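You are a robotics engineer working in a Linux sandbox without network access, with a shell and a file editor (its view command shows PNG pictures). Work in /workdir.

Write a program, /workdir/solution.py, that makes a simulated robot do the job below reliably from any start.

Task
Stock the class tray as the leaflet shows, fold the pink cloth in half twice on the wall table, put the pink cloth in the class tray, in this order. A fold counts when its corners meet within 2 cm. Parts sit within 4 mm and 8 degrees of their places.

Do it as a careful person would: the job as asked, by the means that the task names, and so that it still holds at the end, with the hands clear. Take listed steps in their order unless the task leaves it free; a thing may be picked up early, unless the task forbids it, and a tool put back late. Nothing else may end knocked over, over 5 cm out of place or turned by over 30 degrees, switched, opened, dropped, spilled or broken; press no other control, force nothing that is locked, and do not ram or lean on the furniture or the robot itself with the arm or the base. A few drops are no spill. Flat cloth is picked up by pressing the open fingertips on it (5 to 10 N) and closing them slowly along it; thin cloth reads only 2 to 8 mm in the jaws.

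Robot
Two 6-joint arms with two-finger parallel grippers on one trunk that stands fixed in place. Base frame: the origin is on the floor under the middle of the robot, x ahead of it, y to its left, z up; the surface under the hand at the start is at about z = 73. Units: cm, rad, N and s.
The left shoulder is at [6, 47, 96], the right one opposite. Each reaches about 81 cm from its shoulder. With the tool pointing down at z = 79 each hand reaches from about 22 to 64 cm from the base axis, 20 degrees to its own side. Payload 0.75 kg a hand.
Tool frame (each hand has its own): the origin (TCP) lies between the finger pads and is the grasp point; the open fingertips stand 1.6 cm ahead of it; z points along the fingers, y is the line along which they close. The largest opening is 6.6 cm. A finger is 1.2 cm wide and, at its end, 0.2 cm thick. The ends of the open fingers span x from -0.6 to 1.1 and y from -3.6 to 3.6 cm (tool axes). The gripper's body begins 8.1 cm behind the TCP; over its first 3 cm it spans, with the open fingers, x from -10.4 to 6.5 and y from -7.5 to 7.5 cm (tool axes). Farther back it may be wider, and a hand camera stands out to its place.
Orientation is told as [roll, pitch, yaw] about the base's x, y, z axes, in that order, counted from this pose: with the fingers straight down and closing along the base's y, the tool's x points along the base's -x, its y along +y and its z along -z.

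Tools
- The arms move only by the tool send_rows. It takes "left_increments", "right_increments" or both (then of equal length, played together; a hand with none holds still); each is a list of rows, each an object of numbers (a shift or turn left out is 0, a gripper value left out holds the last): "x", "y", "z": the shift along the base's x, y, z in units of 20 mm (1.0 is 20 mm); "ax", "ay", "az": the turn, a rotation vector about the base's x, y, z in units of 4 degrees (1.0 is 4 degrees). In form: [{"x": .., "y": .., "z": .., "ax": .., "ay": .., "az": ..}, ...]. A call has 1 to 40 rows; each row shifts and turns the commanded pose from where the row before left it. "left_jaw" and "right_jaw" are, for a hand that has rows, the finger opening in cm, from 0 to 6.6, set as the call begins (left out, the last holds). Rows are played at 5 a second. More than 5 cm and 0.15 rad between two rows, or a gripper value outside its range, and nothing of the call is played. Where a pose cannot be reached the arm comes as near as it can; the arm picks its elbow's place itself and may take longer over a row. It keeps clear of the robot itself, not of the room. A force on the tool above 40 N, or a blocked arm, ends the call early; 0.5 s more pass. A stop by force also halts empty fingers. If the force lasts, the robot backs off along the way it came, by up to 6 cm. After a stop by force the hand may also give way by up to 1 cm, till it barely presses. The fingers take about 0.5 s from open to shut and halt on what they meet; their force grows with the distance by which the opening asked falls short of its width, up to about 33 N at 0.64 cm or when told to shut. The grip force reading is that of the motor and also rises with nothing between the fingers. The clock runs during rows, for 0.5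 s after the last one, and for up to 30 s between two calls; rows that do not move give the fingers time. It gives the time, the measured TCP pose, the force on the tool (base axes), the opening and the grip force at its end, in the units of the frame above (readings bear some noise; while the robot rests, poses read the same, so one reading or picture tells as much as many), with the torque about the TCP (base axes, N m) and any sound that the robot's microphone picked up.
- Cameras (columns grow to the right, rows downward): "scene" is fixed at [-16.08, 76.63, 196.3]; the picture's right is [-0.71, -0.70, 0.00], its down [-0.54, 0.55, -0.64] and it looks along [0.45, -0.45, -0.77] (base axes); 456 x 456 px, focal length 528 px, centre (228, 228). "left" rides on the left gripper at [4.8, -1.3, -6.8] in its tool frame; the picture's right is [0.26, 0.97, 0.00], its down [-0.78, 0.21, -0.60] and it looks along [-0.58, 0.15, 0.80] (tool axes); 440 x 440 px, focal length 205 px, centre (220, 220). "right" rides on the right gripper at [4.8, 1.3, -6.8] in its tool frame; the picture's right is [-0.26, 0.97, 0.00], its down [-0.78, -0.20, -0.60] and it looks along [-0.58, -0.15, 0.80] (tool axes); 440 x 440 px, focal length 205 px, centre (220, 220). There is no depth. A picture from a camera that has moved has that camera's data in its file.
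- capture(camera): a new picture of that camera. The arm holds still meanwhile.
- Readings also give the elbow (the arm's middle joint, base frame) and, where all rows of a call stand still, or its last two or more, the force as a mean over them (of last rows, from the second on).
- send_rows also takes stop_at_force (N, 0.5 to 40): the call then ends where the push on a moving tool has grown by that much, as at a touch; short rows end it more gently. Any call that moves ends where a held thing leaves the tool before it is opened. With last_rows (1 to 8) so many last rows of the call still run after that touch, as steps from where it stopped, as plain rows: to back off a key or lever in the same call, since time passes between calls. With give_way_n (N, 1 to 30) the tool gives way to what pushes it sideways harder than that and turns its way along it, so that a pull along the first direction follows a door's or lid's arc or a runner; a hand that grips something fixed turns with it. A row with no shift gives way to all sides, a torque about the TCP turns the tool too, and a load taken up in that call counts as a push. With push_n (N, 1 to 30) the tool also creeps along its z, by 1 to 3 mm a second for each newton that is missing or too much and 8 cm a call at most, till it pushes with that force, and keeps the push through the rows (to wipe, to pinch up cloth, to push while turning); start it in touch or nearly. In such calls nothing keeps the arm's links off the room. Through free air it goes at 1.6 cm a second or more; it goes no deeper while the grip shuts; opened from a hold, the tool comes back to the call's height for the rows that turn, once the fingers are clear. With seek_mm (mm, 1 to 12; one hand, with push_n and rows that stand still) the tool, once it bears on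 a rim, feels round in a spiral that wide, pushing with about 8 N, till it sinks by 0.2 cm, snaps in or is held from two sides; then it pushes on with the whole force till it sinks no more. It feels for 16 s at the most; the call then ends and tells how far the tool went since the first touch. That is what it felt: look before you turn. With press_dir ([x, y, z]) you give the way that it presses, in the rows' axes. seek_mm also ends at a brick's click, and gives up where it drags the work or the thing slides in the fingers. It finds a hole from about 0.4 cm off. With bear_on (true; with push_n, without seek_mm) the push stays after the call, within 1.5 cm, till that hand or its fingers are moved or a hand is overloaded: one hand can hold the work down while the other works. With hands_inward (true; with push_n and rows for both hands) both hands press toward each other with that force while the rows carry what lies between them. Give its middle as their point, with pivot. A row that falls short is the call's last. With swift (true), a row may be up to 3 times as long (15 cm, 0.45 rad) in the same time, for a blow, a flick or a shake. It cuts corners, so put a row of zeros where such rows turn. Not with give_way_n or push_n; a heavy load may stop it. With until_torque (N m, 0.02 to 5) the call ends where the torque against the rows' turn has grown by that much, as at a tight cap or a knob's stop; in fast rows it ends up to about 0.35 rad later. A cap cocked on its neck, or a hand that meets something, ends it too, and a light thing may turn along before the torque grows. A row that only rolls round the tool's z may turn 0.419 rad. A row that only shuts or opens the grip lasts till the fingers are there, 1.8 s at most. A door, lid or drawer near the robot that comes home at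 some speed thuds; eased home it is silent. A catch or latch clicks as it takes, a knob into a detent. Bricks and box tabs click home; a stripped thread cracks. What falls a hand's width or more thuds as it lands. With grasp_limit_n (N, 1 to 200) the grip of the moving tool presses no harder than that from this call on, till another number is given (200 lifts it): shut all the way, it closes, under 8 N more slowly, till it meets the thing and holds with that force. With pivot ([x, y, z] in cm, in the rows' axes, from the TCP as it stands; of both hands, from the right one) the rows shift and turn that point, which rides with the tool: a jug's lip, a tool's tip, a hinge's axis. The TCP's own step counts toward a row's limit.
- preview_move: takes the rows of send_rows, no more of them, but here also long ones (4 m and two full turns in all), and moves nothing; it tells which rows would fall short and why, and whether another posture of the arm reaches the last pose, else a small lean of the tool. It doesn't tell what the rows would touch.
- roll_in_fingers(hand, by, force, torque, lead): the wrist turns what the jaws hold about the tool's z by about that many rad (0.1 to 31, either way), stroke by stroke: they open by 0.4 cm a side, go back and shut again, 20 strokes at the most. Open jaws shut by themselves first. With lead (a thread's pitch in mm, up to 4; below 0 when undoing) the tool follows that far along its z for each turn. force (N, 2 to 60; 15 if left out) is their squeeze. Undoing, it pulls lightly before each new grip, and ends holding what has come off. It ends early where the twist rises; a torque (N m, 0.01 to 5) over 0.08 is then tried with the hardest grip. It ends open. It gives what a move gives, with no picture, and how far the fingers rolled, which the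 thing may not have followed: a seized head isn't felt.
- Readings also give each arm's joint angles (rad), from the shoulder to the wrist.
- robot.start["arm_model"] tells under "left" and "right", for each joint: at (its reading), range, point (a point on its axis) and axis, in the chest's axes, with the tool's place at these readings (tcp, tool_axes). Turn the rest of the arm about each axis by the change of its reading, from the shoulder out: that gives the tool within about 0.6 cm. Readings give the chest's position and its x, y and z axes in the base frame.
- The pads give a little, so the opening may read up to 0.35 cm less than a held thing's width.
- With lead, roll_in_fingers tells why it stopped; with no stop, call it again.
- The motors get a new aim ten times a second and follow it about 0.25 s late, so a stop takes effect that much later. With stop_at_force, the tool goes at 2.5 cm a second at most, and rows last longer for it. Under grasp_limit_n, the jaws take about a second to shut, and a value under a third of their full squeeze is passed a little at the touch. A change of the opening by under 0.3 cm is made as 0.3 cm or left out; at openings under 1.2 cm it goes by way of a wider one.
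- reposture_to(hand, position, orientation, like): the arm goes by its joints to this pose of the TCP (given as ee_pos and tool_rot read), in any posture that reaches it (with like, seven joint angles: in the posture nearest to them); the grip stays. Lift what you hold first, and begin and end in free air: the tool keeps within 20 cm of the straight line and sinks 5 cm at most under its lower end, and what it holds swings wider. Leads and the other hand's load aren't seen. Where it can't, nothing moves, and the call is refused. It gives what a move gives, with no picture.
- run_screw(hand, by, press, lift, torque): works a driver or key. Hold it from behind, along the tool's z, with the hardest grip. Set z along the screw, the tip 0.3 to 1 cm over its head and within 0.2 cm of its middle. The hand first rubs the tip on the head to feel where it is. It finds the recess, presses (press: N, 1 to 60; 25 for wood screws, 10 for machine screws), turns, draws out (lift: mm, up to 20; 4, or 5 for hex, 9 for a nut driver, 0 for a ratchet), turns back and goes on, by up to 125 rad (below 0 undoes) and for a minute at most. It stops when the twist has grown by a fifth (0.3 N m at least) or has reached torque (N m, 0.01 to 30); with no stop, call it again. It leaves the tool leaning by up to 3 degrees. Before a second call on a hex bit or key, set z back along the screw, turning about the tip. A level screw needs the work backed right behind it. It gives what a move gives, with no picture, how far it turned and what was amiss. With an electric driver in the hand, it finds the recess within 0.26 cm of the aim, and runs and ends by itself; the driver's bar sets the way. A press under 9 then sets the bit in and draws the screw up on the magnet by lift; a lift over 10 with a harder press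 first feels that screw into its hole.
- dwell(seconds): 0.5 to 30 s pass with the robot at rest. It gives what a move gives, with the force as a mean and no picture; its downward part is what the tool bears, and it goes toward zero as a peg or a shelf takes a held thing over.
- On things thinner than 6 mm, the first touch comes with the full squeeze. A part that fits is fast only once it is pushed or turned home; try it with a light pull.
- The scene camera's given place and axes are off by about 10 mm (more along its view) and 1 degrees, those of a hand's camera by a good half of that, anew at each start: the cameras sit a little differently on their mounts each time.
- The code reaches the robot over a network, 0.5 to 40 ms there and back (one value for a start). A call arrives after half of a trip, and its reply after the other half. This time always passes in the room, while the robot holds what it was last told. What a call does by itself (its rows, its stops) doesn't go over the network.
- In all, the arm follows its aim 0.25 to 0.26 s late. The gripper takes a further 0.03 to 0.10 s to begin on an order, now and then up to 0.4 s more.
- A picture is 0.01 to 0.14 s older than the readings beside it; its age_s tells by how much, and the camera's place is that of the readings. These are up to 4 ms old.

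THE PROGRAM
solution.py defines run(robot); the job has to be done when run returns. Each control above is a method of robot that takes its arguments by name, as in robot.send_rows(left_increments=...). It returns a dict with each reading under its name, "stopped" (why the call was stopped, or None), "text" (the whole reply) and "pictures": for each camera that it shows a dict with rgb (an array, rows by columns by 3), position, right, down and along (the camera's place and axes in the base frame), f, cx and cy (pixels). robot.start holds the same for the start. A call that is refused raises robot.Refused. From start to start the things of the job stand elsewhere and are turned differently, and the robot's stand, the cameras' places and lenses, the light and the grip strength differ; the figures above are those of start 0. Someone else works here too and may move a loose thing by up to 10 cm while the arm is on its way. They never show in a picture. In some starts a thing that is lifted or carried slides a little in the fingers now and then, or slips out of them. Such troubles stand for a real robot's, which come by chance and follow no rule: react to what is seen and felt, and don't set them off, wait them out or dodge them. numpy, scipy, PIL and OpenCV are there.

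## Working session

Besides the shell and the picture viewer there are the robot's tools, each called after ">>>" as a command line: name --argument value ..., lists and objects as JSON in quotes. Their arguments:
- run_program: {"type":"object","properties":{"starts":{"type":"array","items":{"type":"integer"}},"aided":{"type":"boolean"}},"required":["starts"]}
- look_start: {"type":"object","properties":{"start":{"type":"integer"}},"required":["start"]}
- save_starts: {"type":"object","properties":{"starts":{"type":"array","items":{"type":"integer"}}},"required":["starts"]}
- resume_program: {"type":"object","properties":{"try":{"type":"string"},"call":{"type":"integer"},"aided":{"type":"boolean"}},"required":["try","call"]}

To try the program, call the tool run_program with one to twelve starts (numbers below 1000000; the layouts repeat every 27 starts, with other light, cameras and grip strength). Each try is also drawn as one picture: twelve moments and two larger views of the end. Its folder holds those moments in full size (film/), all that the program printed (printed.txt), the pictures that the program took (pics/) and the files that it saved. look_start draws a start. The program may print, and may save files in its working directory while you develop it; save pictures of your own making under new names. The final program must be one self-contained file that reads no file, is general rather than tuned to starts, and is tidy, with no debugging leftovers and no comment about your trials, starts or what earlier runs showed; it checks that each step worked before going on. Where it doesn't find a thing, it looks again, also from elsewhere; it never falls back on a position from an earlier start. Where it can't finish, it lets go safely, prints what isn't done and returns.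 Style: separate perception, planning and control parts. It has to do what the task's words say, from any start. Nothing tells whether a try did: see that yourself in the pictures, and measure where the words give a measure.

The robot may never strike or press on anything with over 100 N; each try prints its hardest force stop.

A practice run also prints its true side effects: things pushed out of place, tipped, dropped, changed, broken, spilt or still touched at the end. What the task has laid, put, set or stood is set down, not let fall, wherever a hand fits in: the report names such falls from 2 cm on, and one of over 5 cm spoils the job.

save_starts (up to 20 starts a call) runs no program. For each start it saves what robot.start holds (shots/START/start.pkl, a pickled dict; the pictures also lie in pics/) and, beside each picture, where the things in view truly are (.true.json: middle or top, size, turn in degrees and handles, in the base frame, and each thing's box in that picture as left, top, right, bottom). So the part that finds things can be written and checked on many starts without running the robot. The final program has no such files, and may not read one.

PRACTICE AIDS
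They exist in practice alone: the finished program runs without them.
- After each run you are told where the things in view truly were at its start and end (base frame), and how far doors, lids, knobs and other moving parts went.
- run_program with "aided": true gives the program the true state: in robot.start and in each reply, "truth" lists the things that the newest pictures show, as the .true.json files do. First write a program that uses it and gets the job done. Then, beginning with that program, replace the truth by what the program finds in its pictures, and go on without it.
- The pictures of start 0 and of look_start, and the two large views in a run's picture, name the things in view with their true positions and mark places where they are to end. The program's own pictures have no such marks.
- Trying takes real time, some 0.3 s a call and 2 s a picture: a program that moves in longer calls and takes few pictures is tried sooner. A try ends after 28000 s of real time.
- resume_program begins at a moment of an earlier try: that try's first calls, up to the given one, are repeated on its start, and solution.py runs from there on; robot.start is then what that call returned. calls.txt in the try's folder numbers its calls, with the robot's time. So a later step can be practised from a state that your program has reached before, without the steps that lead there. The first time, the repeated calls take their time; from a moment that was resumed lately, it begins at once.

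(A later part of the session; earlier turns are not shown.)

```bash
cd /workdir/exp && for f in fold6.py p5.py p6.py fold7.py p7.py p9.py p10.py; do echo "#### $f"; cat $f; done
```

```text
#### fold6.py
def at(p,R,local): return Pose(p-R@np.array(local),R)
def run(robot):
    robot=Rec(robot)
    try: go(robot)
    finally: save()
def shut(arms,force):
    both(arms,3,push_n=force,press_dir=[0,0,-1]);level(arms,force)
    both(arms,14,0,push_n=force,press_dir=[0,0,-1],grasp_limit_n=6);both(arms,2,0,grasp_limit_n=200)
def go(robot):
    robot.no=no=startno(robot);say(no)
    L,R,c=calibrate(robot);arms=(L,R)
    NL,NR,FR,FL=c;yaw=bearing(FL+FR-NL-NR);ex=heading(yaw);ey=np.cross(UP,ex);w,f=6.6,5
    n={0:2,4:3,1:1,3:2}.get(no,2)
    poses=[]
    for a,s in((L,1),(R,-1)):
        g=((NL+FL)/2 if s>0 else (NR+FR)/2)-s*ey*2.5
        P=holdpose(a,g,yaw-s*pi/2,ex,0)
        a.move(P.shifted(UP*10));poses.append(P)
        a.move(P.shifted(UP*2),jaw=w);a.move(P.shifted(UP*.4),step=1)
    for k in range(n):
        shut(arms,f)
        for a in arms:a.guess_aim();a.look()
        say('shut',[(a.pose.p-P.p,a.width) for a,P in zip(arms,poses)],tcloth(robot))
        if k<n-1:
            glide(arms,[P.shifted(UP*.8) for P in poses],1);both(arms,5,6.6)
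            for a in arms:a.look()
            say('open',tcloth(robot))
    c=own(robot);d=(27.7-np.mean([norm(c[0]-c[3]),norm(c[1]-c[2])]))/2;say('depth',d,robot.n);hang=13.85-d+.3
    tt=tr_(robot,'class tray','centre');rim=tt['centre'][1]+11.5
    ex=heading(0);ey=np.cross(UP,ex);span=norm((L.pose(TIP)-R.pose(TIP))[:2])-.2
    mid=np.array([39+d,max(rim+4+16.6,0),73.1]);end=[mid+ey*span/2,mid-ey*span/2];way=-ex;heads=[-pi/2,pi/2];drag=3;length=hang
    glide(arms,[a.pose.shifted(UP*(73+length+3-a.pose(TIP)[2])) for a in arms])
    A=[holdpose(a,e-way*(length+drag)+UP*(length+3),h,way,0) for a,e,h in zip(arms,end,heads)]
    B=[holdpose(a,e+UP*1.0,h,way,radians(45)) for a,e,h in zip(arms,end,heads)]
    glide(arms,A);both(arms,4)
    paths=[]
    for e,Pa,Pb in zip(end,A,B):
        path=[]
        for s in np.linspace(0,1,25)[1:]:
            q=s*(length+drag);z=np.interp(q,[0,1.5,4.5,length+drag],[length+1.5,length-1.2,length-2.8,1.0])
            path.append(tippose(e-way*(length+drag-q)+UP*z,Pa.toward(Pb,s).R))
        paths.append(path)
    move_together(arms,paths);L.jaws(2,3);L.move(L.pose.shifted(ey*4.5),step=1);L.move(L.pose.shifted(UP*10+ey*3))
    L.move(lookpose(L,34,mid[1]+22,92,0,10,40),jaw=6.6);raw(robot,'left');raw(robot,'right');say('laid',robot.n,tcloth(robot))
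    R0=R.pose.R;x=mid[0];y=end[1][1]
    def Q(y,z,roll,yaw=0,tilt=45): return tippose(np.array([x,y,73+z]),rot_z(radians(yaw))@rot([0,radians(45-tilt),0])@R0@rot_z(-radians(roll)))
    target=max(rim+5.5+16,5);pull=max(0,mid[1]+16.65-target)
    R.move(Q(y+.5,5,20),Q(y-pull+2,7,35),step=1.2);raw(robot,'left');c=own(robot);av=(c[0,1]+c[3,1])/2;say('pulled',pull,tcloth(robot))
    m=av-16.65+.6;r=16.65-2.5-.6
    R.move(*[Q(m-r*cos(radians(t)),1+.85*r*sin(radians(t)),t,0,45+15*sin(radians(t))) for t in(50,70,90)],step=1.2);raw(robot,'left');raw(robot,'right');say('apex',tcloth(robot),R.pose.R[:,0])
    R.move(*[Q(m-r*cos(radians(t)),1+.85*r*sin(radians(t)),t,0,45+15*sin(radians(t))) for t in(110,130,150)],step=1.2);raw(robot,'left');say('150',tcloth(robot))
    R.move(Q(m+r,1.3,180),step=1.2);raw(robot,'left');say('down',tcloth(robot),R.pose(TIP))
    R.jaws(1.5,3);R.move(R.pose.shifted(ey*2-ex*5+UP*3),step=1);R.move(R.pose.shifted(UP*8-ey*5));raw(robot,'left');scene(robot,'done')
#### p5.py
def at(p,R,local): return Pose(p-R@np.array(local),R)
def run(robot):
    robot=Rec(robot)
    try: go(robot)
    finally: save()
def go(robot):
    L,R=setup(robot,[0.52,-0.2,0.26,-1.91,0.47,0.44],[0.86,0.45,-0.74,-1.39,0.22,-4.83])
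    R.way=np.zeros(6);R.guess_aim(1.0);L.guess_aim(1.0)
    turn(robot,L,R,R.pose(TIP),rot(np.cross(UP,-heading(0))*pi/4)@tool_axes(pi/2))
def turn(robot,L,R,tip,R0):
    x,y=tip[:2];m=y+14.15
    def Q(y,z,roll,tilt=45,dx=0): return tippose(np.array([x+dx,y,73+z]),rot([0,radians(45-tilt),0])@R0@rot_z(-radians(roll)))
    L.jump(Pose([x,m+24,92],tool_axes(0)))
    r=13.3
    R.move(*[Q(m-r*cos(radians(t)),1+.8*r*sin(radians(t)),t*1.2,45+15*sin(radians(t)),1.5*sin(radians(t))) for t in(20,45,70,90)],Q(m+4,10.5,150,58,1.5),step=1.2)
    say('shown',R.pose(TIP),tcloth(robot))
    H=R.pose;g=H([0.29+.3,0,1.6+3.4])-UP*.6
    X,Y,Z=H.R.T;RL=np.c_[-Z,np.cross(-X,-Z),-X];say('left z',RL[:,2],'x',RL[:,0],np.linalg.det(RL))
    G=tippose(g,RL)
    L.move(G.shifted(-RL[:,2]*9),jaw=5);raw(robot,'left');raw(robot,'right');say(tcloth(robot))
    L.move(G,step=1);say('at',L.pose(TIP)-g,L.force,L.reply['text'][-300:] if L.pose.gap(G)[0]>.7 else '');raw(robot,'left');raw(robot,'right')
    L.jaws(0,5);say('width',L.width,R.width,tcloth(robot));raw(robot,'left')
    R.jaws(2,3);R.move(R.pose.shifted(-R.pose.R[:,2]*6),step=1.5);R.move(lookpose(R,x-6,m-8,95,0,15,-20),jaw=6.6);raw(robot,'left');raw(robot,'right');c=own(robot);say('free',robot.n,tcloth(robot))
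    a=(c[0]+c[3])/2
    P=lambda y,z,t:tippose(np.array([a[0]-6.7,y,73+z]),rot([-radians(t),0,0])@tool_axes(0))
    L.move(P(a[1]-13,13,25),step=1.2);raw(robot,'right');say('up',tcloth(robot))
    L.move(P(a[1]-7,8,40),P(a[1]-2.2,1.6,50),step=1.2);raw(robot,'right');raw(robot,'left');say('down',tcloth(robot))
    tip=L.pose(TIP);T=L.pose.R
    for w in (1.2,2.4):L.move(at(tip,T,[0.29,w/2,1.6]),jaw=w,step=1)
    L.move(L.pose.shifted([0,3.5,0.3]),step=1);L.move(L.pose.shifted([0,3,8]));raw(robot,'right');scene(robot,'done')
#### p6.py
def at(p,R,local): return Pose(p-R@np.array(local),R)
def run(robot):
    robot=Rec(robot)
    try: go(robot)
    finally: save()
def go(robot):
    L,R=setup(robot,[0.52,-0.2,0.26,-1.91,0.47,0.44],[0.86,0.45,-0.74,-1.39,0.22,-4.83])
    R.way=np.zeros(6);R.guess_aim(1.0);L.guess_aim(1.0)
    turn(robot,L,R,R.pose(TIP))
def wedge(az,tilt): return rot_z(az-pi/2)@rot([radians(tilt),0,0])@tool_axes(0)
def turn(robot,L,R,tip):
    x,y=tip[:2];m=y+14.15
    say(R.pose.R.T,wedge(0,45).T)
    L.jump(lookpose(L,x+4,y+14,92,0,25,0))
    s=1 if (wedge(0,45)[:,1]@R.pose.R[:,1])>0 else -1
    W=lambda p,az,t,w:at(np.array(p),wedge(radians(az),t)@rot_z(pi*(s<0)),[0.29,-s*w/2,1.6])
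    R.move(W([x,y,73.5],0,58,0),step=1)
    for w in(1.5,3,4.8,6.6):R.move(W([x,y,73.45],0,58,w),jaw=w,step=1)
    R.move(W([x,y,73.2],0,58,6.6),step=1);low=[0.29,-s*3.3,1.6]
    raw(robot,'left');raw(robot,'right');say('open',R.pose(low),R.force,tcloth(robot))
    R.move(W([x+3.7,y,73.2],0,58,6.6),step=.5);raw(robot,'left');raw(robot,'right');say('pushed',robot.n,R.pose(low),R.force,tcloth(robot))
    R.move(*[W([x+3.7,y,73.3],a,58,6.6) for a in (15,30,45)],step=1.2);raw(robot,'left');say('45',tcloth(robot))
    R.move(*[W([x+3.7,y,73.3+(a-45)/20],a,58-(a-45)/4,6.6) for a in (60,75,90)],step=1.2);raw(robot,'left');raw(robot,'right');say('90',R.pose(low),tcloth(robot))
    for w in (4.5,2.5,1.2,0):R.move(W([x+3.7,y,75.6],90,47,w),jaw=w,step=1)
    R.jaws(0,3);raw(robot,'left');raw(robot,'right');say('shut',robot.n,R.width,tcloth(robot))
#### fold7.py
def at(p,R,local): return Pose(p-R@np.array(local),R)
def run(robot):
    robot=Rec(robot)
    try: go(robot)
    finally: save()
def hold(a,p,head,way,tilt,least=0):
    T=rot(np.cross(UP,way)*tilt);s=np.sign(heading(head)@(p-a.kinematics.shoulder))
    for lean in range(least,55,3):
        P=tippose(p,T@tool_axes(head,s*radians(lean)))
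        if a.kinematics.reaches(P,1.5): return P
    say('no pose',a.side,p);return P
def level2(arms,force):
    say(' tilt',[(round(degrees(a.pose.R[2,1]),2),a.force[2].item(),a.reply[a.side+'_torque']) for a in arms])
def go(robot):
    robot.no=no=startno(robot);say(no)
    L,R,c=calibrate(robot);arms=(L,R)
    NL,NR,FR,FL=c;yaw=bearing(FL+FR-NL-NR);ex=heading(yaw);ey=np.cross(UP,ex);w,f=6.6,8
    poses=[]
    for a,s in((L,1),(R,-1)):
        g=((NL+FL)/2 if s>0 else (NR+FR)/2)-s*ey*2.5
        P=hold(a,g,yaw-pi/2,ex,0)
        a.jump(P.shifted(UP*12));poses.append(P)
    pinch(arms,poses,w,f);length=10.85
    tt=tr_(robot,'class tray','centre');rim=tt['centre'][1]+11.5
    ex=heading(0);ey=np.cross(UP,ex);span=norm((L.pose(TIP)-R.pose(TIP))[:2])-.2
    mid=np.array([41,max(rim+2+16.6,-3),73.1]);end=[mid+ey*span/2,mid-ey*span/2];way=-ex;heads=[-pi/2,-pi/2];drag=3
    glide(arms,[a.pose.shifted(UP*(73+length+3-a.pose(TIP)[2])) for a in arms])
    A=[hold(a,e-way*(length+drag)+UP*(length+3),h,way,0) for a,e,h in zip(arms,end,heads)]
    B=[hold(a,e+UP*1.3,h,way,radians(t)) for a,e,h,t in zip(arms,end,heads,(45,0))]
    glide(arms,A);both(arms,4)
    paths=[]
    for e,Pa,Pb in zip(end,A,B):
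        path=[]
        for s in np.linspace(0,1,25)[1:]:
            q=s*(length+drag);z=np.interp(q,[0,1.5,4.5,length+drag],[length+1.5,length-1.2,length-2.8,1.3])
            path.append(tippose(e-way*(length+drag-q)+UP*z,Pa.toward(Pb,s).R))
        paths.append(path)
    move_together(arms,paths);L.jaws(2,3);L.move(L.pose.shifted(ey*4.5),step=1);L.move(L.pose.shifted(UP*10+ey*3))
    L.move(lookpose(L,30,mid[1]+22,95,-30,35,0),jaw=6.6);raw(robot,'left');say('laid',robot.n,tcloth(robot))
    turn(robot,L,R,end[1])
def turn(robot,L,R,tip):
    x,y=tip[:2];m=y+14.15
    def Q(dx,dy,z,yaw,lean=0): return tippose(np.array([x+dx,m+dy,73+z]),rot([radians(lean),0,0])@tool_axes(radians(yaw-90)))
    R.move(Q(2,-12,7,10,5),Q(4,-7,12,45,10),Q(4,-2,13,110,15),step=1.2);raw(robot,'left');say('110',tcloth(robot))
    R.move(Q(3.5,4,13,180,22),step=1.2);raw(robot,'left');raw(robot,'right');say('shown',robot.n,R.pose(TIP),tcloth(robot))
    g=R.pose(TIP)+[0,.7,-3.4];dip=radians(20)
    RL=rot([dip,0,0])@np.c_[[0,0,1.],[-1,0,0],[0,-1,0]]
    G=tippose(g,RL)
    L.jump(G.shifted(-RL[:,2]*9));L.jaws(6,1);raw(robot,'left')
    L.move(G,step=1);say('at',robot.n,L.pose(TIP)-g,L.force,np.degrees(L.q),L.reply['text'][-300:] if L.pose.gap(G)[0]>.7 else '');raw(robot,'left')
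    L.jaws(0,5);say('width',L.width,R.width,tcloth(robot))
    R.jaws(2,3);R.move(R.pose.shifted(-R.pose.R[:,2]*6),step=1.5);R.move(lookpose(R,x-6,m-8,97,0,15,-20),jaw=6.6);raw(robot,'right');c=own(robot);say('free',robot.n,tcloth(robot))
    a=(c[0]+c[3])/2
    P=lambda y,z,t,r=90:tippose(np.array([a[0]-6.7,y,73+z]),rot([radians(90-t),0,0])@rot([0,-radians(r),0])@RL)
    L.move(P(m+3,12,90,45),P(m+3,13,60),step=1.2);raw(robot,'right');c=own(robot);a=(c[0]+c[3])/2;say('up',np.degrees(L.q),tcloth(robot))
    L.move(P(a[1]-7,8,55),P(a[1]-2.2,1.7,45),step=1.2);raw(robot,'right');raw(robot,'left');say('down',tcloth(robot))
    tip=L.pose(TIP);T=L.pose.R
    for w in (1.2,2.4):L.move(at(tip,T,[0.29,w/2,1.6]),jaw=w,step=1)
    L.move(L.pose.shifted([0,3.5,0.3]),step=1);L.move(L.pose.shifted([0,3,8]));raw(robot,'right');scene(robot,'done')
#### p7.py
def run(robot):
    robot=Rec(robot)
    try: go(robot)
    finally: pass
def fold1(robot):
    robot.no=no=startno(robot);say(no)
    L,R,c=calibrate(robot);arms=(L,R)
    NL,NR,FR,FL=c;yaw=bearing(FL+FR-NL-NR);ex=heading(yaw);ey=np.cross(UP,ex);w,f=6.6,7
    poses=[]
    for a,s in((L,1),(R,-1)):
        g=((NL+FL)/2 if s>0 else (NR+FR)/2)-s*ey*2.5
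        P=holdpose(a,g,yaw-s*pi/2,ex,0)
        a.move(P.shifted(UP*10));poses.append(P)
    pinch(arms,poses,w,f)
    ex=heading(0);ey=np.cross(UP,ex);span=norm((L.pose(TIP)-R.pose(TIP))[:2])-.2
    mid=np.array([47,2,73.1])
    lay(arms,10.85,[mid+ey*span/2,mid-ey*span/2],ex,[-pi/2,pi/2],radians(40))
    return L,R
def trial(arms,w,force,limit,inset=5,dx=4):
    robot=arms[0].robot;c0=own(robot);poses=[]
    for a,k in zip(arms,((0,3),(1,2))):
        s=a.kinematics.sign;e=c0[list(k)];y=(e[:,1].max() if s>0 else e[:,1].min())+s*(inset-3.3+w/2)
        P=holdpose(a,np.array([e[:,0].max()+dx,y,73.2]),0,heading(0),0);poses.append(P);a.move(P.shifted(UP*3),jaw=w);a.move(P.shifted(UP*.4),step=1)
    both(arms,4,push_n=force,press_dir=[0,0,-1])
    for k in range(2):
        rows={}
        for a in arms:
            t=a.pose.R[2,1];ax=unit(a.pose.R[:,0]*[1,1,0]);v=-np.sign(np.cross(ax,a.pose.R[:,1])[2])*ax*np.clip(2*t,-.03,.03)*(abs(t)>.002)/ROW_TURN
            rows[a.side+'_increments']=[dict(ax=v[0],ay=v[1]),{},{}]
        r=robot.send_rows(**rows,push_n=force,press_dir=[0,0,-1])
        for a in arms:a.take(r)
    fz=[a.force[2] for a in arms]
    both(arms,14,0,push_n=force,press_dir=[0,0,-1],grasp_limit_n=limit);w1=[a.width for a in arms];both(arms,3,0,grasp_limit_n=200);c1=own(robot)
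    back=[a.pose for a in arms]
    glide(arms,[a.pose.shifted(UP*6) for a in arms],1);c2=own(robot)
    for a in arms:a.guess_aim();a.look()
    for i,(a,k) in enumerate(zip(arms,([0,3],[1,2]))):
        say(f'T {a.side[0]} w{w} f{force} l{limit} fz{fz[i]:.0f} wid {w1[i]} {a.width} g{a.reply[a.side+"_gripper_force"]:.0f} dy',(c1-c0)[k,1]*a.kinematics.sign,'z',c2[k,2]-73,'gap0 %.1f'%norm(c0[k[0]]-c0[k[1]]),'gap %.1f'%norm(c2[k[0]]-c2[k[1]]))
    glide(arms,[P.shifted([0,-a.kinematics.sign*2,2.5]) for P,a in zip(back,arms)],1)
    glide(arms,[P.shifted([0,-a.kinematics.sign*1.5,.3]) for P,a in zip(back,arms)],1)
    both(arms,3,push_n=force,press_dir=[0,0,-1]);both(arms,6,w,push_n=force,press_dir=[0,0,-1])
    glide(arms,[a.pose.shifted(UP*6) for a in arms],1)
    for a in arms:a.guess_aim()
def go(robot):
    L,R=fold1(robot)
    plan={0:[(6.6,5,6),(6.6,10,6),(4,5,6),(4,10,6)],1:[(6.6,10,6),(6.6,5,6),(4,10,6),(4,5,6)],4:[(4,10,6),(6.6,15,7.9),(2.5,10,6),(6.6,3,4)],7:[(6.6,15,7.9),(4,15,7.9),(6.6,8,20),(2.5,5,6)]}[robot.no]
    for p in plan: trial((L,R),*p)
#### p9.py
SRC='022'
def run(robot):
    robot=Rec(robot);L,R=resumed(robot);c=own(robot)
    g=np.array([c[:,0].mean()+6.7,c[:,1].mean(),73.2])
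    L.jump(lookpose(L,31,g[1]+20,90,-15,40,0));L.jaws(6.6,1)
    P=holdpose(R,g,0,heading(0),0);R.jump(P.shifted(UP*10))
    grab([R],[P],12,20);way=heading(-pi/2)
    def Q(y,z,t): return tippose(np.array([g[0],g[1]+y,73+z]),rot(np.cross(UP,way)*radians(t))@tool_axes(0,radians(5)))
    R.move(R.pose.shifted(UP*4),step=1);R.guess_aim()
    R.move(Q(3,6,15),Q(6,9.5,25),step=1);R.guess_aim();say('left',R.width,R.pose(TIP))
    R.move(Q(3,12,20),Q(0,13.3,15),step=1);raw(robot,'left');say('up',R.pose(TIP),tcloth(robot))
    R.move(Q(-2,14,15),step=1);raw(robot,'left');say('top',R.pose(TIP),tcloth(robot))
    R.move(Q(-5.5,13.3,20),step=1);raw(robot,'left');say('past',R.pose(TIP),tcloth(robot))
    R.move(Q(-9,11,30),step=1);raw(robot,'left');say('mid',tcloth(robot))
    R.move(Q(-12.5,6.5,40),Q(-15,1.5,45),step=1);say('down',R.width)
    R.jaws(2.5,3);R.move(R.pose.shifted(way*2+UP*2.5),step=1);R.move(R.pose.shifted(UP*8));L.move(lookpose(L,38,2,90,0,15,-30));raw(robot,'left');say('done',tcloth(robot))
#### p10.py
def run(robot):
    robot=Rec(robot);robot.no=no=startno(robot);say(no)
    L,R,c=calibrate(robot);arms=(L,R)
    NL,NR,FR,FL=c;yaw=bearing(FL+FR-NL-NR);ex=heading(yaw);ey=np.cross(UP,ex)
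    poses=[]
    for a,s in((L,1),(R,-1)):
        g=((NL+FL)/2 if s>0 else (NR+FR)/2)-s*ey*2.5
        P=holdpose(a,g,yaw-s*pi/2,ex,0)
        a.move(P.shifted(UP*10));poses.append(P)
    grab(arms,poses,8,20);glide(arms,[a.pose.shifted(UP*4) for a in arms],1)
    for a in arms:a.guess_aim()
    tt=tr_(robot,'class tray','centre');rim=tt['centre'][1]+11.5
    psi=radians(-20);ex=heading(psi);ey=np.cross(UP,ex);span=norm((L.pose(TIP)-R.pose(TIP))[:2])-.2
    g=np.array([42.5,max(-10,rim+8.5),73.1]);mid=g+ey*12.65+ex*(10.85-6.9)
    lay(arms,10.85,[mid+ey*span/2,mid-ey*span/2],ex,[psi-pi/2,psi+pi/2],radians(40))
    page(robot,L,R,{0:.7,1:-.5,4:1.2,7:.7}.get(no,.7))
def page(robot,L,R,tab):
    c=own(robot);ey=unit((c[0]+c[3]-c[1]-c[2])*[1,1,0]);ex=np.cross(ey,UP);psi=bearing(ex)
    end=c[1:3].mean(0);end=end+ey*((c[1:3]-end)@ey).max()
    g=end+ex*6.5+ey*(3.3+tab);g[2]=73.2
    R.jump(lookpose(R,g[0]-8,g[1]-15,84,-15,40,0));R.jaws(6.6,1)
    P=holdpose(L,g,psi,ex,0);L.jump(P.shifted(UP*8));say('lean',degrees(angle_between(P.R[:,2],-UP)))
    grab([L],[P],12,20)
    L.move(L.pose.shifted(UP*4),step=1);L.guess_aim();raw(robot,'right');say('4',L.width,tcloth(robot))
    left=(c[0]+c[3])/2;reach=(left-g)@ey-6.6-tab;side=(L.pose(TIP)-g)@ex
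    def Q(d,z,t,lean):
        return tippose(g+ey*d+ex*side+UP*(z-.2),rot(-ex*radians(t))@tool_axes(psi,radians(lean)))
    l0=degrees(angle_between(P.R[:,2],-UP))
    L.move(Q(2,6,10,l0*.8),Q(6,8.5,20,l0*.5),step=1);L.guess_aim();raw(robot,'right');say('up',L.width,tcloth(robot))
    L.move(Q(11,9,35,l0*.3),Q(16,7.5,45,10),step=1);raw(robot,'right');c=own(robot);say('over',tcloth(robot));left=(c[0]+c[3])/2;reach=(left-g)@ey-6.6-tab
    L.move(Q(reach-2,4.5,48,5),Q(reach,1.8,48,5),step=1);R.move(lookpose(R,g[0]-4,g[1]+2,88,-5,35,0));raw(robot,'right');say('down',tcloth(robot))
    tip=L.pose(TIP);T=L.pose.R
    for w in (1.5,3,5):L.move(Pose(tip-T@[0.29,w/2,1.6],T),jaw=w,step=1)
    raw(robot,'right');say('open',tcloth(robot))
    L.move(L.pose.shifted(ey*7+UP*.2),step=1);L.move(L.pose.shifted(ey*2+UP*8));raw(robot,'right');scene(robot,'done')
```

```bash
cd /workdir/exp && for f in p11.py p12.py p13.py p14.py p16.py p15.py p17.py; do echo "#### $f"; cat $f; done
```

```text
#### p11.py
def run(robot):
    robot=Rec(robot);L,R=Arm(robot,'left'),Arm(robot,'right')
    for far,near in((L,R),):
      for fl in (0,12):
        park(near)
        far.jump(tippose(np.array([45.7,4,78]),tool_axes(0,radians(fl))));say('far',fl,far.pose(TIP))
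        for flip in(0,1):
          for lean in(25,35,45,55):
            G=tippose(np.array([35.2,4,78]),tool_axes(0,radians(lean),pi*flip))
            try:
                near.jump(G.shifted([0,-20,3]))
                aim,way=near.aim.copy(),near.way.copy()
                rows=near.rows(near.aims(near.trace([G],1)));near.aim,near.way=aim,way
                t=robot.r.preview_move(**{near.side+'_increments':rows})['text']
                say(flip,lean,len(rows),near.kinematics.reaches(G),t[:260].replace('\n',' '))
            except robot.Refused as e: say(flip,lean,'refused',str(e)[:200])
        if fl==12:
            near.move(tippose(np.array([35.2,4,78]),tool_axes(0,radians(50),pi)),step=1.5);say(near.pose(TIP),near.force);raw(robot,'scene');raw(robot,'right');raw(robot,'left')
#### p12.py
def fit(a,p,head,lean,way,tilt,spare=1.2):
    own=np.sign(way@(a.kinematics.shoulder-p))
    for t in tilt+own*np.radians(np.arange(0,90,3)):
        P=tippose(p,rot(np.cross(UP,way)*t)@tool_axes(head,lean))
        if a.kinematics.reaches(P,spare): return P
    say('no pose',a.side,p);return P
def layp(arms,length,ends,way,pose,drag=3):
    robot=arms[0].robot
    glide(arms,[pose(i,a.pose(TIP)*[1,1,0]+UP*(73+length+3),0) for i,a in enumerate(arms)])
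    glide(arms,[pose(i,e-way*(length+drag)+UP*(length+3),0) for i,e in enumerate(ends)]);both(arms,4)
    for a in arms:a.guess_aim()
    scene(robot,'hang')
    paths=[]
    for i,e in enumerate(ends):
        path=[]
        for s in np.linspace(0,1,25)[1:]:
            d=s*(length+drag);z=np.interp(d,[0,1.5,4.5,length+drag],[length+1.5,length-1.2,length-2.8,1.3])
            path.append(pose(i,e-way*(length+drag-d)+UP*z,s))
        paths.append(path)
    move_together(arms,paths)
    for a,p in zip(arms,paths):
        if norm(a.pose.p-p[-1].p)>1.5: say('short',a.side,a.reply['text'][-300:])
    scene(robot,'down');both(arms,3,2.5)
def fold1(robot,L,R,c,mid,f=8):
    arms=(L,R);NL,NR,FR,FL=c;yaw=bearing(FL+FR-NL-NR);ex=heading(yaw);ey=np.cross(UP,ex)
    poses=[]
    for a,s in((L,1),(R,-1)):
        g=((NL+FL)/2 if s>0 else (NR+FR)/2)-s*ey*2.5
        P=holdpose(a,g,yaw-s*pi/2,ex,0)
        a.move(P.shifted(UP*10));poses.append(P)
    grab(arms,poses,f,20);glide(arms,[a.pose.shifted(UP*4) for a in arms],1)
    for a in arms:a.guess_aim()
    scene(robot,'tent');ex=heading(0);ey=np.cross(UP,ex);span=norm((L.pose(TIP)-R.pose(TIP))[:2])-.2
    layp(arms,10.85,[mid+ey*span/2,mid-ey*span/2],-ex,lambda i,p,s:holdpose(arms[i],p,(i-.5)*pi,-ex,s*radians(35)))
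    glide(arms,[a.pose.shifted(-ex*3.5+UP*.3) for a in arms],1);glide(arms,[a.pose.shifted(UP*8) for a in arms],2);scene(robot,'laid')
def fold2(robot,L,R,f=12):
    c=own(robot);ey=unit((c[0]+c[3]-c[1]-c[2])*[1,1,0]);ex=np.cross(ey,UP);psi=bearing(ex);m=c.mean(0)
    inner=max(0,(c[:2].mean(0)-m)@ex,(c[2:].mean(0)-m)@ex)
    gB=m-ex*(inner+1.6);gF=m-ex*(13.5-1.6);gB[2]=gF[2]=73.2
    far,near=(L,R) if m[1]>0 else (R,L);arms=(far,near)
    P=holdpose(far,gB,psi,ex,0);lf=angle_between(P.R[:,2],-UP);ln=max(lf+radians(28),angle_between(holdpose(near,gF,psi,ex,0).R[:,2],-UP))
    poses=[P,tippose(gF,tool_axes(psi,ln))];say('leans',degrees(lf),degrees(ln),gF,gB)
    near.jump(poses[1].shifted([0,-near.kinematics.sign*20,8]));far.jump(P.shifted(UP*6));near.move(poses[1].shifted(UP*6))
    for a in arms:a.jaws(6.6,1)
    glide(arms,[p.shifted(UP*3) for p in poses])
    grab(arms,poses,f,20);glide(arms,[a.pose.shifted(UP*6) for a in arms],1)
    for a in arms:a.guess_aim();a.look()
    scene(robot,'tent2');say([a.pose(TIP) for a in arms],[a.width for a in arms])
    span=norm((far.pose(TIP)-near.pose(TIP))[:2]);mid=(gB+gF)/2-ey*8.2
    layp(arms,13.6,[mid+ex*span/2,mid-ex*span/2],-ey,lambda i,p,s:fit(arms[i],p,psi,(lf,ln)[i],-ey,s*radians(20)))
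    glide(arms,[a.pose.shifted(-ey*2+UP*2.5) for a in arms],1);glide(arms,[a.pose.shifted(UP*6) for a in arms],2);park(R);L.move(lookpose(L,38,m[1]-3,90,0,15,-30),jaw=6.6);raw(robot,'left');scene(robot,'done')
def run(robot):
    robot=Rec(robot);robot.no=no=startno(robot);say(no)
    L,R,c=calibrate(robot)
    rim=tr_(robot,'class tray','centre')['centre'][1]+11.5;edge=28.15 if no in(7,) else 33.15
    y=max(rim+19.5,3) if rim+19.5>-3 else -3
    fold1(robot,L,R,c,np.array([max(edge,32)+3.7,y,73.1]));fold2(robot,L,R)
#### p13.py
def run(robot):
    robot=Rec(robot);robot.no=no=startno(robot);say(no)
    L,R,c=calibrate(robot)
    rim=tr_(robot,'class tray','centre')['centre'][1]+11.5
    psi=radians(-10);ex=heading(psi);ey=np.cross(UP,ex)
    g=np.array([41.5,max(-9,rim+8.5),73.1]);fold1(robot,L,R,c,g+ey*12.65-ex*3.9,psi)
    page(robot,L,R,*{0:(6.6,.7),1:(5,.5),4:(6.6,.3),7:(5,.5)}.get(no,(6.6,.7)))
def fine(a,P,step=1):
    a.guess_aim();a.move(P,step=step)
def page(robot,L,R,w,tab):
    c=own(robot);ey=unit((c[0]+c[3]-c[1]-c[2])*[1,1,0]);ex=np.cross(ey,UP);psi=bearing(ex)
    end=c[1:3].mean(0);end=end+ey*((c[1:3]-end)@ey).max()
    g=end-ex*6.2+ey*(w/2+tab);g[2]=73.2
    R.jump(lookpose(R,g[0]-6,g[1]-8,90,0,25,0));R.jaws(6.6,1)
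    P=holdpose(L,g,psi,ex,0);L.jump(P.shifted(UP*8));say('lean',degrees(angle_between(P.R[:,2],-UP)))
    grab([L],[P],12,12,w)
    L.move(L.pose.shifted(UP*4),step=1);L.guess_aim();raw(robot,'right');say('4',L.width,tcloth(robot))
    side=0
    def Q(d,z,t,lean,local=TIP):
        T=rot(-ex*radians(t))@tool_axes(psi,radians(lean));return Pose(g+ey*d+ex*side+UP*(z-.2)-T@local,T)
    l0=degrees(angle_between(P.R[:,2],-UP))
    L.move(Q(2,6,10,l0*.8),Q(6,8.5,20,l0*.5),step=1);L.guess_aim();R.move(lookpose(R,g[0]-7,g[1]+6,88,-5,35,0));raw(robot,'right');say('up',L.width,tcloth(robot))
    L.move(Q(11,9,35,l0*.3),Q(15,7.5,45,10),step=1);L.guess_aim();raw(robot,'right');c=own(robot);say('over',tcloth(robot));left=(c[0]+c[3])/2;reach=(left-g)@ey-w-tab;side=(left-g)@ex-6.2
    L.move(Q(reach-2,4.5,45,5),Q(reach,2,45,5),step=1);L.guess_aim();raw(robot,'right');say('down',L.pose(TIP),tcloth(robot))
    for o,t in ((1.5,40),(3.5,25),(6.6,0)):L.move(Q(reach+o/3,1.6 if t else 1.3,t,5,[.29,o/2,1.6]),jaw=o,step=1)
    fine(L,Q(reach+2.2,1.2,0,5,[.29,3.3,1.6]));raw(robot,'right');say('open',L.pose(TIP),tcloth(robot))
    L.move(Q(reach+8.5,1.2,0,5,[.29,3.3,1.6]),step=.6);raw(robot,'right');say('half',L.pose(TIP),tcloth(robot))
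    L.move(Q(reach+16,1.4,0,5,[.29,3.3,1.6]),step=.6);L.move(L.pose.shifted(UP*8));R.move(lookpose(R,g[0]-2,g[1]+12,92,0,25,0));raw(robot,'right');scene(robot,'done')
#### p14.py
SRC='032'
def reachp(a,g,psi):
    for off in (0,5,10,15):
      for lean in range(0,50,3):
        P=tippose(g,tool_axes(psi-radians(off),radians(lean)))
        if a.kinematics.reaches(P,.8): say('off',off);return P
def go(robot):
    L,R=resumed(robot);no=int(os.getcwd().split('start')[-1])
    page(robot,L,R,*{0:(6.6,.7),1:(5,.5),4:(6.6,.3),7:(5,.5)}.get(no,(6.6,.7)))
def fine(a,P,step=1):
    a.guess_aim();a.move(P,step=step)
def page(robot,L,R,w,tab):
    c=own(robot);ey=unit((c[0]+c[3]-c[1]-c[2])*[1,1,0]);ex=np.cross(ey,UP);psi=bearing(ex)
    end=c[1:3].mean(0);end=end+ey*((c[1:3]-end)@ey).max()
    g=end-ex*6.2+ey*(w/2+tab);g[2]=73.2
    R.jump(lookpose(R,g[0]-6,g[1]-22,92,0,25,0));R.jaws(6.6,1)
    P=reachp(L,g,psi);L.jump(P.shifted(UP*8));say('lean',degrees(angle_between(P.R[:,2],-UP)))
    grab([L],[P],12,12,w)
    L.move(L.pose.shifted(UP*4),step=1);L.guess_aim();raw(robot,'right');say('4',L.width,tcloth(robot))
    side=0
    def Q(d,z,t,lean,local=TIP):
        T=rot(-ex*radians(t))@tool_axes(psi,radians(lean));return Pose(g+ey*d+ex*side+UP*(z-.2)-T@local,T)
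    l0=degrees(angle_between(P.R[:,2],-UP))
    L.move(Q(2,6,10,l0*.8),Q(6,8.5,20,l0*.5),step=1);L.guess_aim();R.move(lookpose(R,g[0]-7,g[1]-4,90,10,30,0));raw(robot,'right');say('up',L.width,tcloth(robot))
    L.move(Q(11,9,35,l0*.3),Q(15,7.5,45,10),step=1);L.guess_aim();raw(robot,'right');c=own(robot);say('over',tcloth(robot));left=(c[0]+c[3])/2;reach=(left-g)@ey-w-tab;side=(left-g)@ex-6.2
    L.move(Q(reach-2,4.5,45,5),Q(reach,2,45,5),step=1);L.guess_aim();raw(robot,'right');say('down',L.pose(TIP),tcloth(robot))
    for o,t in ((1.5,40),(3.5,25),(6.6,0)):L.move(Q(reach+o/3,1.6 if t else 1.3,t,5,[.29,o/2,1.6]),jaw=o,step=1)
    fine(L,Q(reach+2.2,1.2,0,5,[.29,3.3,1.6]));raw(robot,'right');say('open',L.pose(TIP),tcloth(robot))
    L.move(Q(reach+8.5,1.2,0,5,[.29,3.3,1.6]),step=.6);raw(robot,'right');say('half',L.pose(TIP),tcloth(robot))
    L.move(Q(reach+16,1.4,0,5,[.29,3.3,1.6]),step=.6);L.move(L.pose.shifted(UP*8));R.move(lookpose(R,g[0]-2,g[1]+12,92,0,25,0));raw(robot,'right');scene(robot,'done')
#### p16.py
def go(robot):
    no=int(os.getcwd().split('start')[-1]);robot.edge=28.15
    L,R,c=calibrate(robot);NL,NR,FR,FL=c;yaw=bearing(FL+FR-NL-NR);ex=heading(yaw);ey=np.cross(UP,ex);Y=np.array([0,1.,0])
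    if no in (12,21,3):
        gs=[(FL+FR)/2-ex*2.5,(NL+NR)/2+ex*2.5];lf=leanfor(L,gs[0],yaw);robot.fside=s=1 if no!=21 else -1
        halve(robot,(L,R),gs,[yaw,yaw],[lf,leanfor(R,gs[1],yaw,int(degrees(lf))-10)],13.6,np.array([43,s*5.5+1,73.1]),s*ey,0)
        second(robot,L,R,15.4,10.85,3)
    else:
        gs=[(NL+FL)/2-ey*2.5,(NR+FR)/2+ey*2.5];hs=[yaw-pi/2,yaw+pi/2];robot.fside=s=1 if no!=13 else -1;phi=radians(-80)
        halve(robot,(L,R),gs,hs,[leanfor(a,g,h) for a,g,h in zip((L,R),gs,hs)],10.85,np.array([43.5,3+s*3.9,73.1]),-s*heading(phi),phi-yaw)
        second(robot,L,R,12.6,13.6,2.8)
#### p15.py
SRC='032'
def reachp(a,g,psi):
    for lean in range(0,50,3):
        P=tippose(g,tool_axes(psi,radians(lean)))
        if a.kinematics.reaches(P,1.2): return P,lean
def go(robot):
    L,R=resumed(robot);no=int(os.getcwd().split('start')[-1])
    tee(robot,L,R,*{0:(2.5,68,6),1:(2.5,68,6),4:(2,68,6),7:(2,68,6)}.get(no))
def tee(robot,L,R,tab,tilt,h):
    c=own(robot);ey=unit((c[0]+c[3]-c[1]-c[2])*[1,1,0]);ex=np.cross(ey,UP);psi=bearing(ex);sg=1 if SRC=='022' else -1
    end=c[1:3].mean(0);end=end+ey*((c[1:3]-end)@ey).max()
    g=end+sg*ex*6.0+ey*(3.3+tab);g[2]=73.2
    def Q(d,z,t,lean=0,local=TIP,side=0):
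        T=rot(ex*radians(t))@tool_axes(psi,radians(lean));return Pose(g+ey*d+ex*side+UP*(z-.2)-T@local,T)
    low=lambda w:[.29,-w/2,1.6]
    R.jump(Q(-14,13,50));R.jaws(6.6,1)
    P,l0=reachp(L,g,psi);L.jump(P.shifted(UP*8));say('lean',l0)
    grab([L],[P],12,12,6.6);L.guess_aim(0);side=(L.pose(TIP)-g)@ex;d0=(L.pose(TIP)-g)@ey
    L.move(Q(d0,3,0,l0,side=side),step=1);say('4',L.width,L.pose(TIP)-g,tcloth(robot))
    L.move(Q(d0+4,h,-tilt,l0*.7,side=side),step=1.5);L.move(Q(d0+4,h,-tilt,l0*.7,side=side));dl=(L.pose(TIP)-g)@ey;h=L.pose(TIP)[2]-73
    R.move(Q(dl-7,h,tilt,0,TIP,side),jaw=5.5);R.move(Q(dl-6.5,h-1.5,tilt,0,TIP,side),step=1);raw(robot,'right');say('up',L.width,L.pose(TIP)-g,R.pose(TIP)-g,tcloth(robot))
    R.move(Q(dl-1.2,h-1.2,tilt,0,TIP,side),step=1);raw(robot,'right')
    R.jaws(0,6);say('shut',R.width,robot.n);raw(robot,'right')
    L.jaws(3,3);R.move(Q(dl-6,4,55,side=side),step=1);L.move(Q(dl+6,h+4,-tilt+10,l0*.7,side=side),step=1.5);L.move(lookpose(L,g[0]-6,g[1]+28,88,0,25,40),jaw=6.6);raw(robot,'right')
    R.move(Q(-8,4,50,side=side),Q(-10,6,45,side=side),step=1.2);raw(robot,'right');say('back',tcloth(robot))
    R.move(Q(-8,13,45,side=side),step=1.2);raw(robot,'right');raw(robot,'left');c=own(robot);say('apex',R.width,tcloth(robot),robot.n)
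    left=(c[0]+c[3])/2;av=(left-g)@ey;side=(left-g)@ex+sg*6.0
    for t in range(35,70,3):
        if R.kinematics.reaches(Q(av-2,2,t,side=side),1.0): break
    say('left end',av,side,'tilt',t)
    R.move(Q(av-16,13,t,side=side),Q(av-12,11,t,side=side),Q(av-7,6,t,side=side),step=1.2)
    R.move(Q(av-4.5,2.2,t,side=side),step=1);raw(robot,'left');say('down',R.pose(TIP)-g,tcloth(robot),robot.n)
    for w in (1.5,3):R.move(Q(av-4.5,2.2,t,0,low(w),side),jaw=w,step=1)
    R.move(R.pose.shifted(ey*3.5-UP*.3),step=1);R.move(R.pose.shifted(UP*8-ey*1));raw(robot,'left');scene(robot,'done')
#### p17.py
SRC=''
def go(robot):
    no=int(os.getcwd().split('start')[-1]);robot.no=no%27
    L,R,c=calibrate(robot);NL,NR,FR,FL=c;yaw=bearing(FL+FR-NL-NR);ex=heading(yaw);ey=np.cross(UP,ex)
    rim=tr_(robot,'class tray','centre')['centre'][1]+11.5;edge=28.15 if no in(3,7,12,21) else 33.15
    y=max(rim+19.5,3)
    gs=[(NL+FL)/2-ey*2.2,(NR+FR)/2+ey*2.2];hs=[yaw-pi/2,yaw+pi/2]
    halve(robot,(L,R),gs,hs,[leanfor(a,g,h) for a,g,h in zip((L,R),gs,hs)],10.85,np.array([max(edge,31.5)+3.5,y,73.1]),-heading(0),-yaw,tilt=35,stretch=-.5)
    say('resume',robot.n)
    inline(robot,L,R)
```

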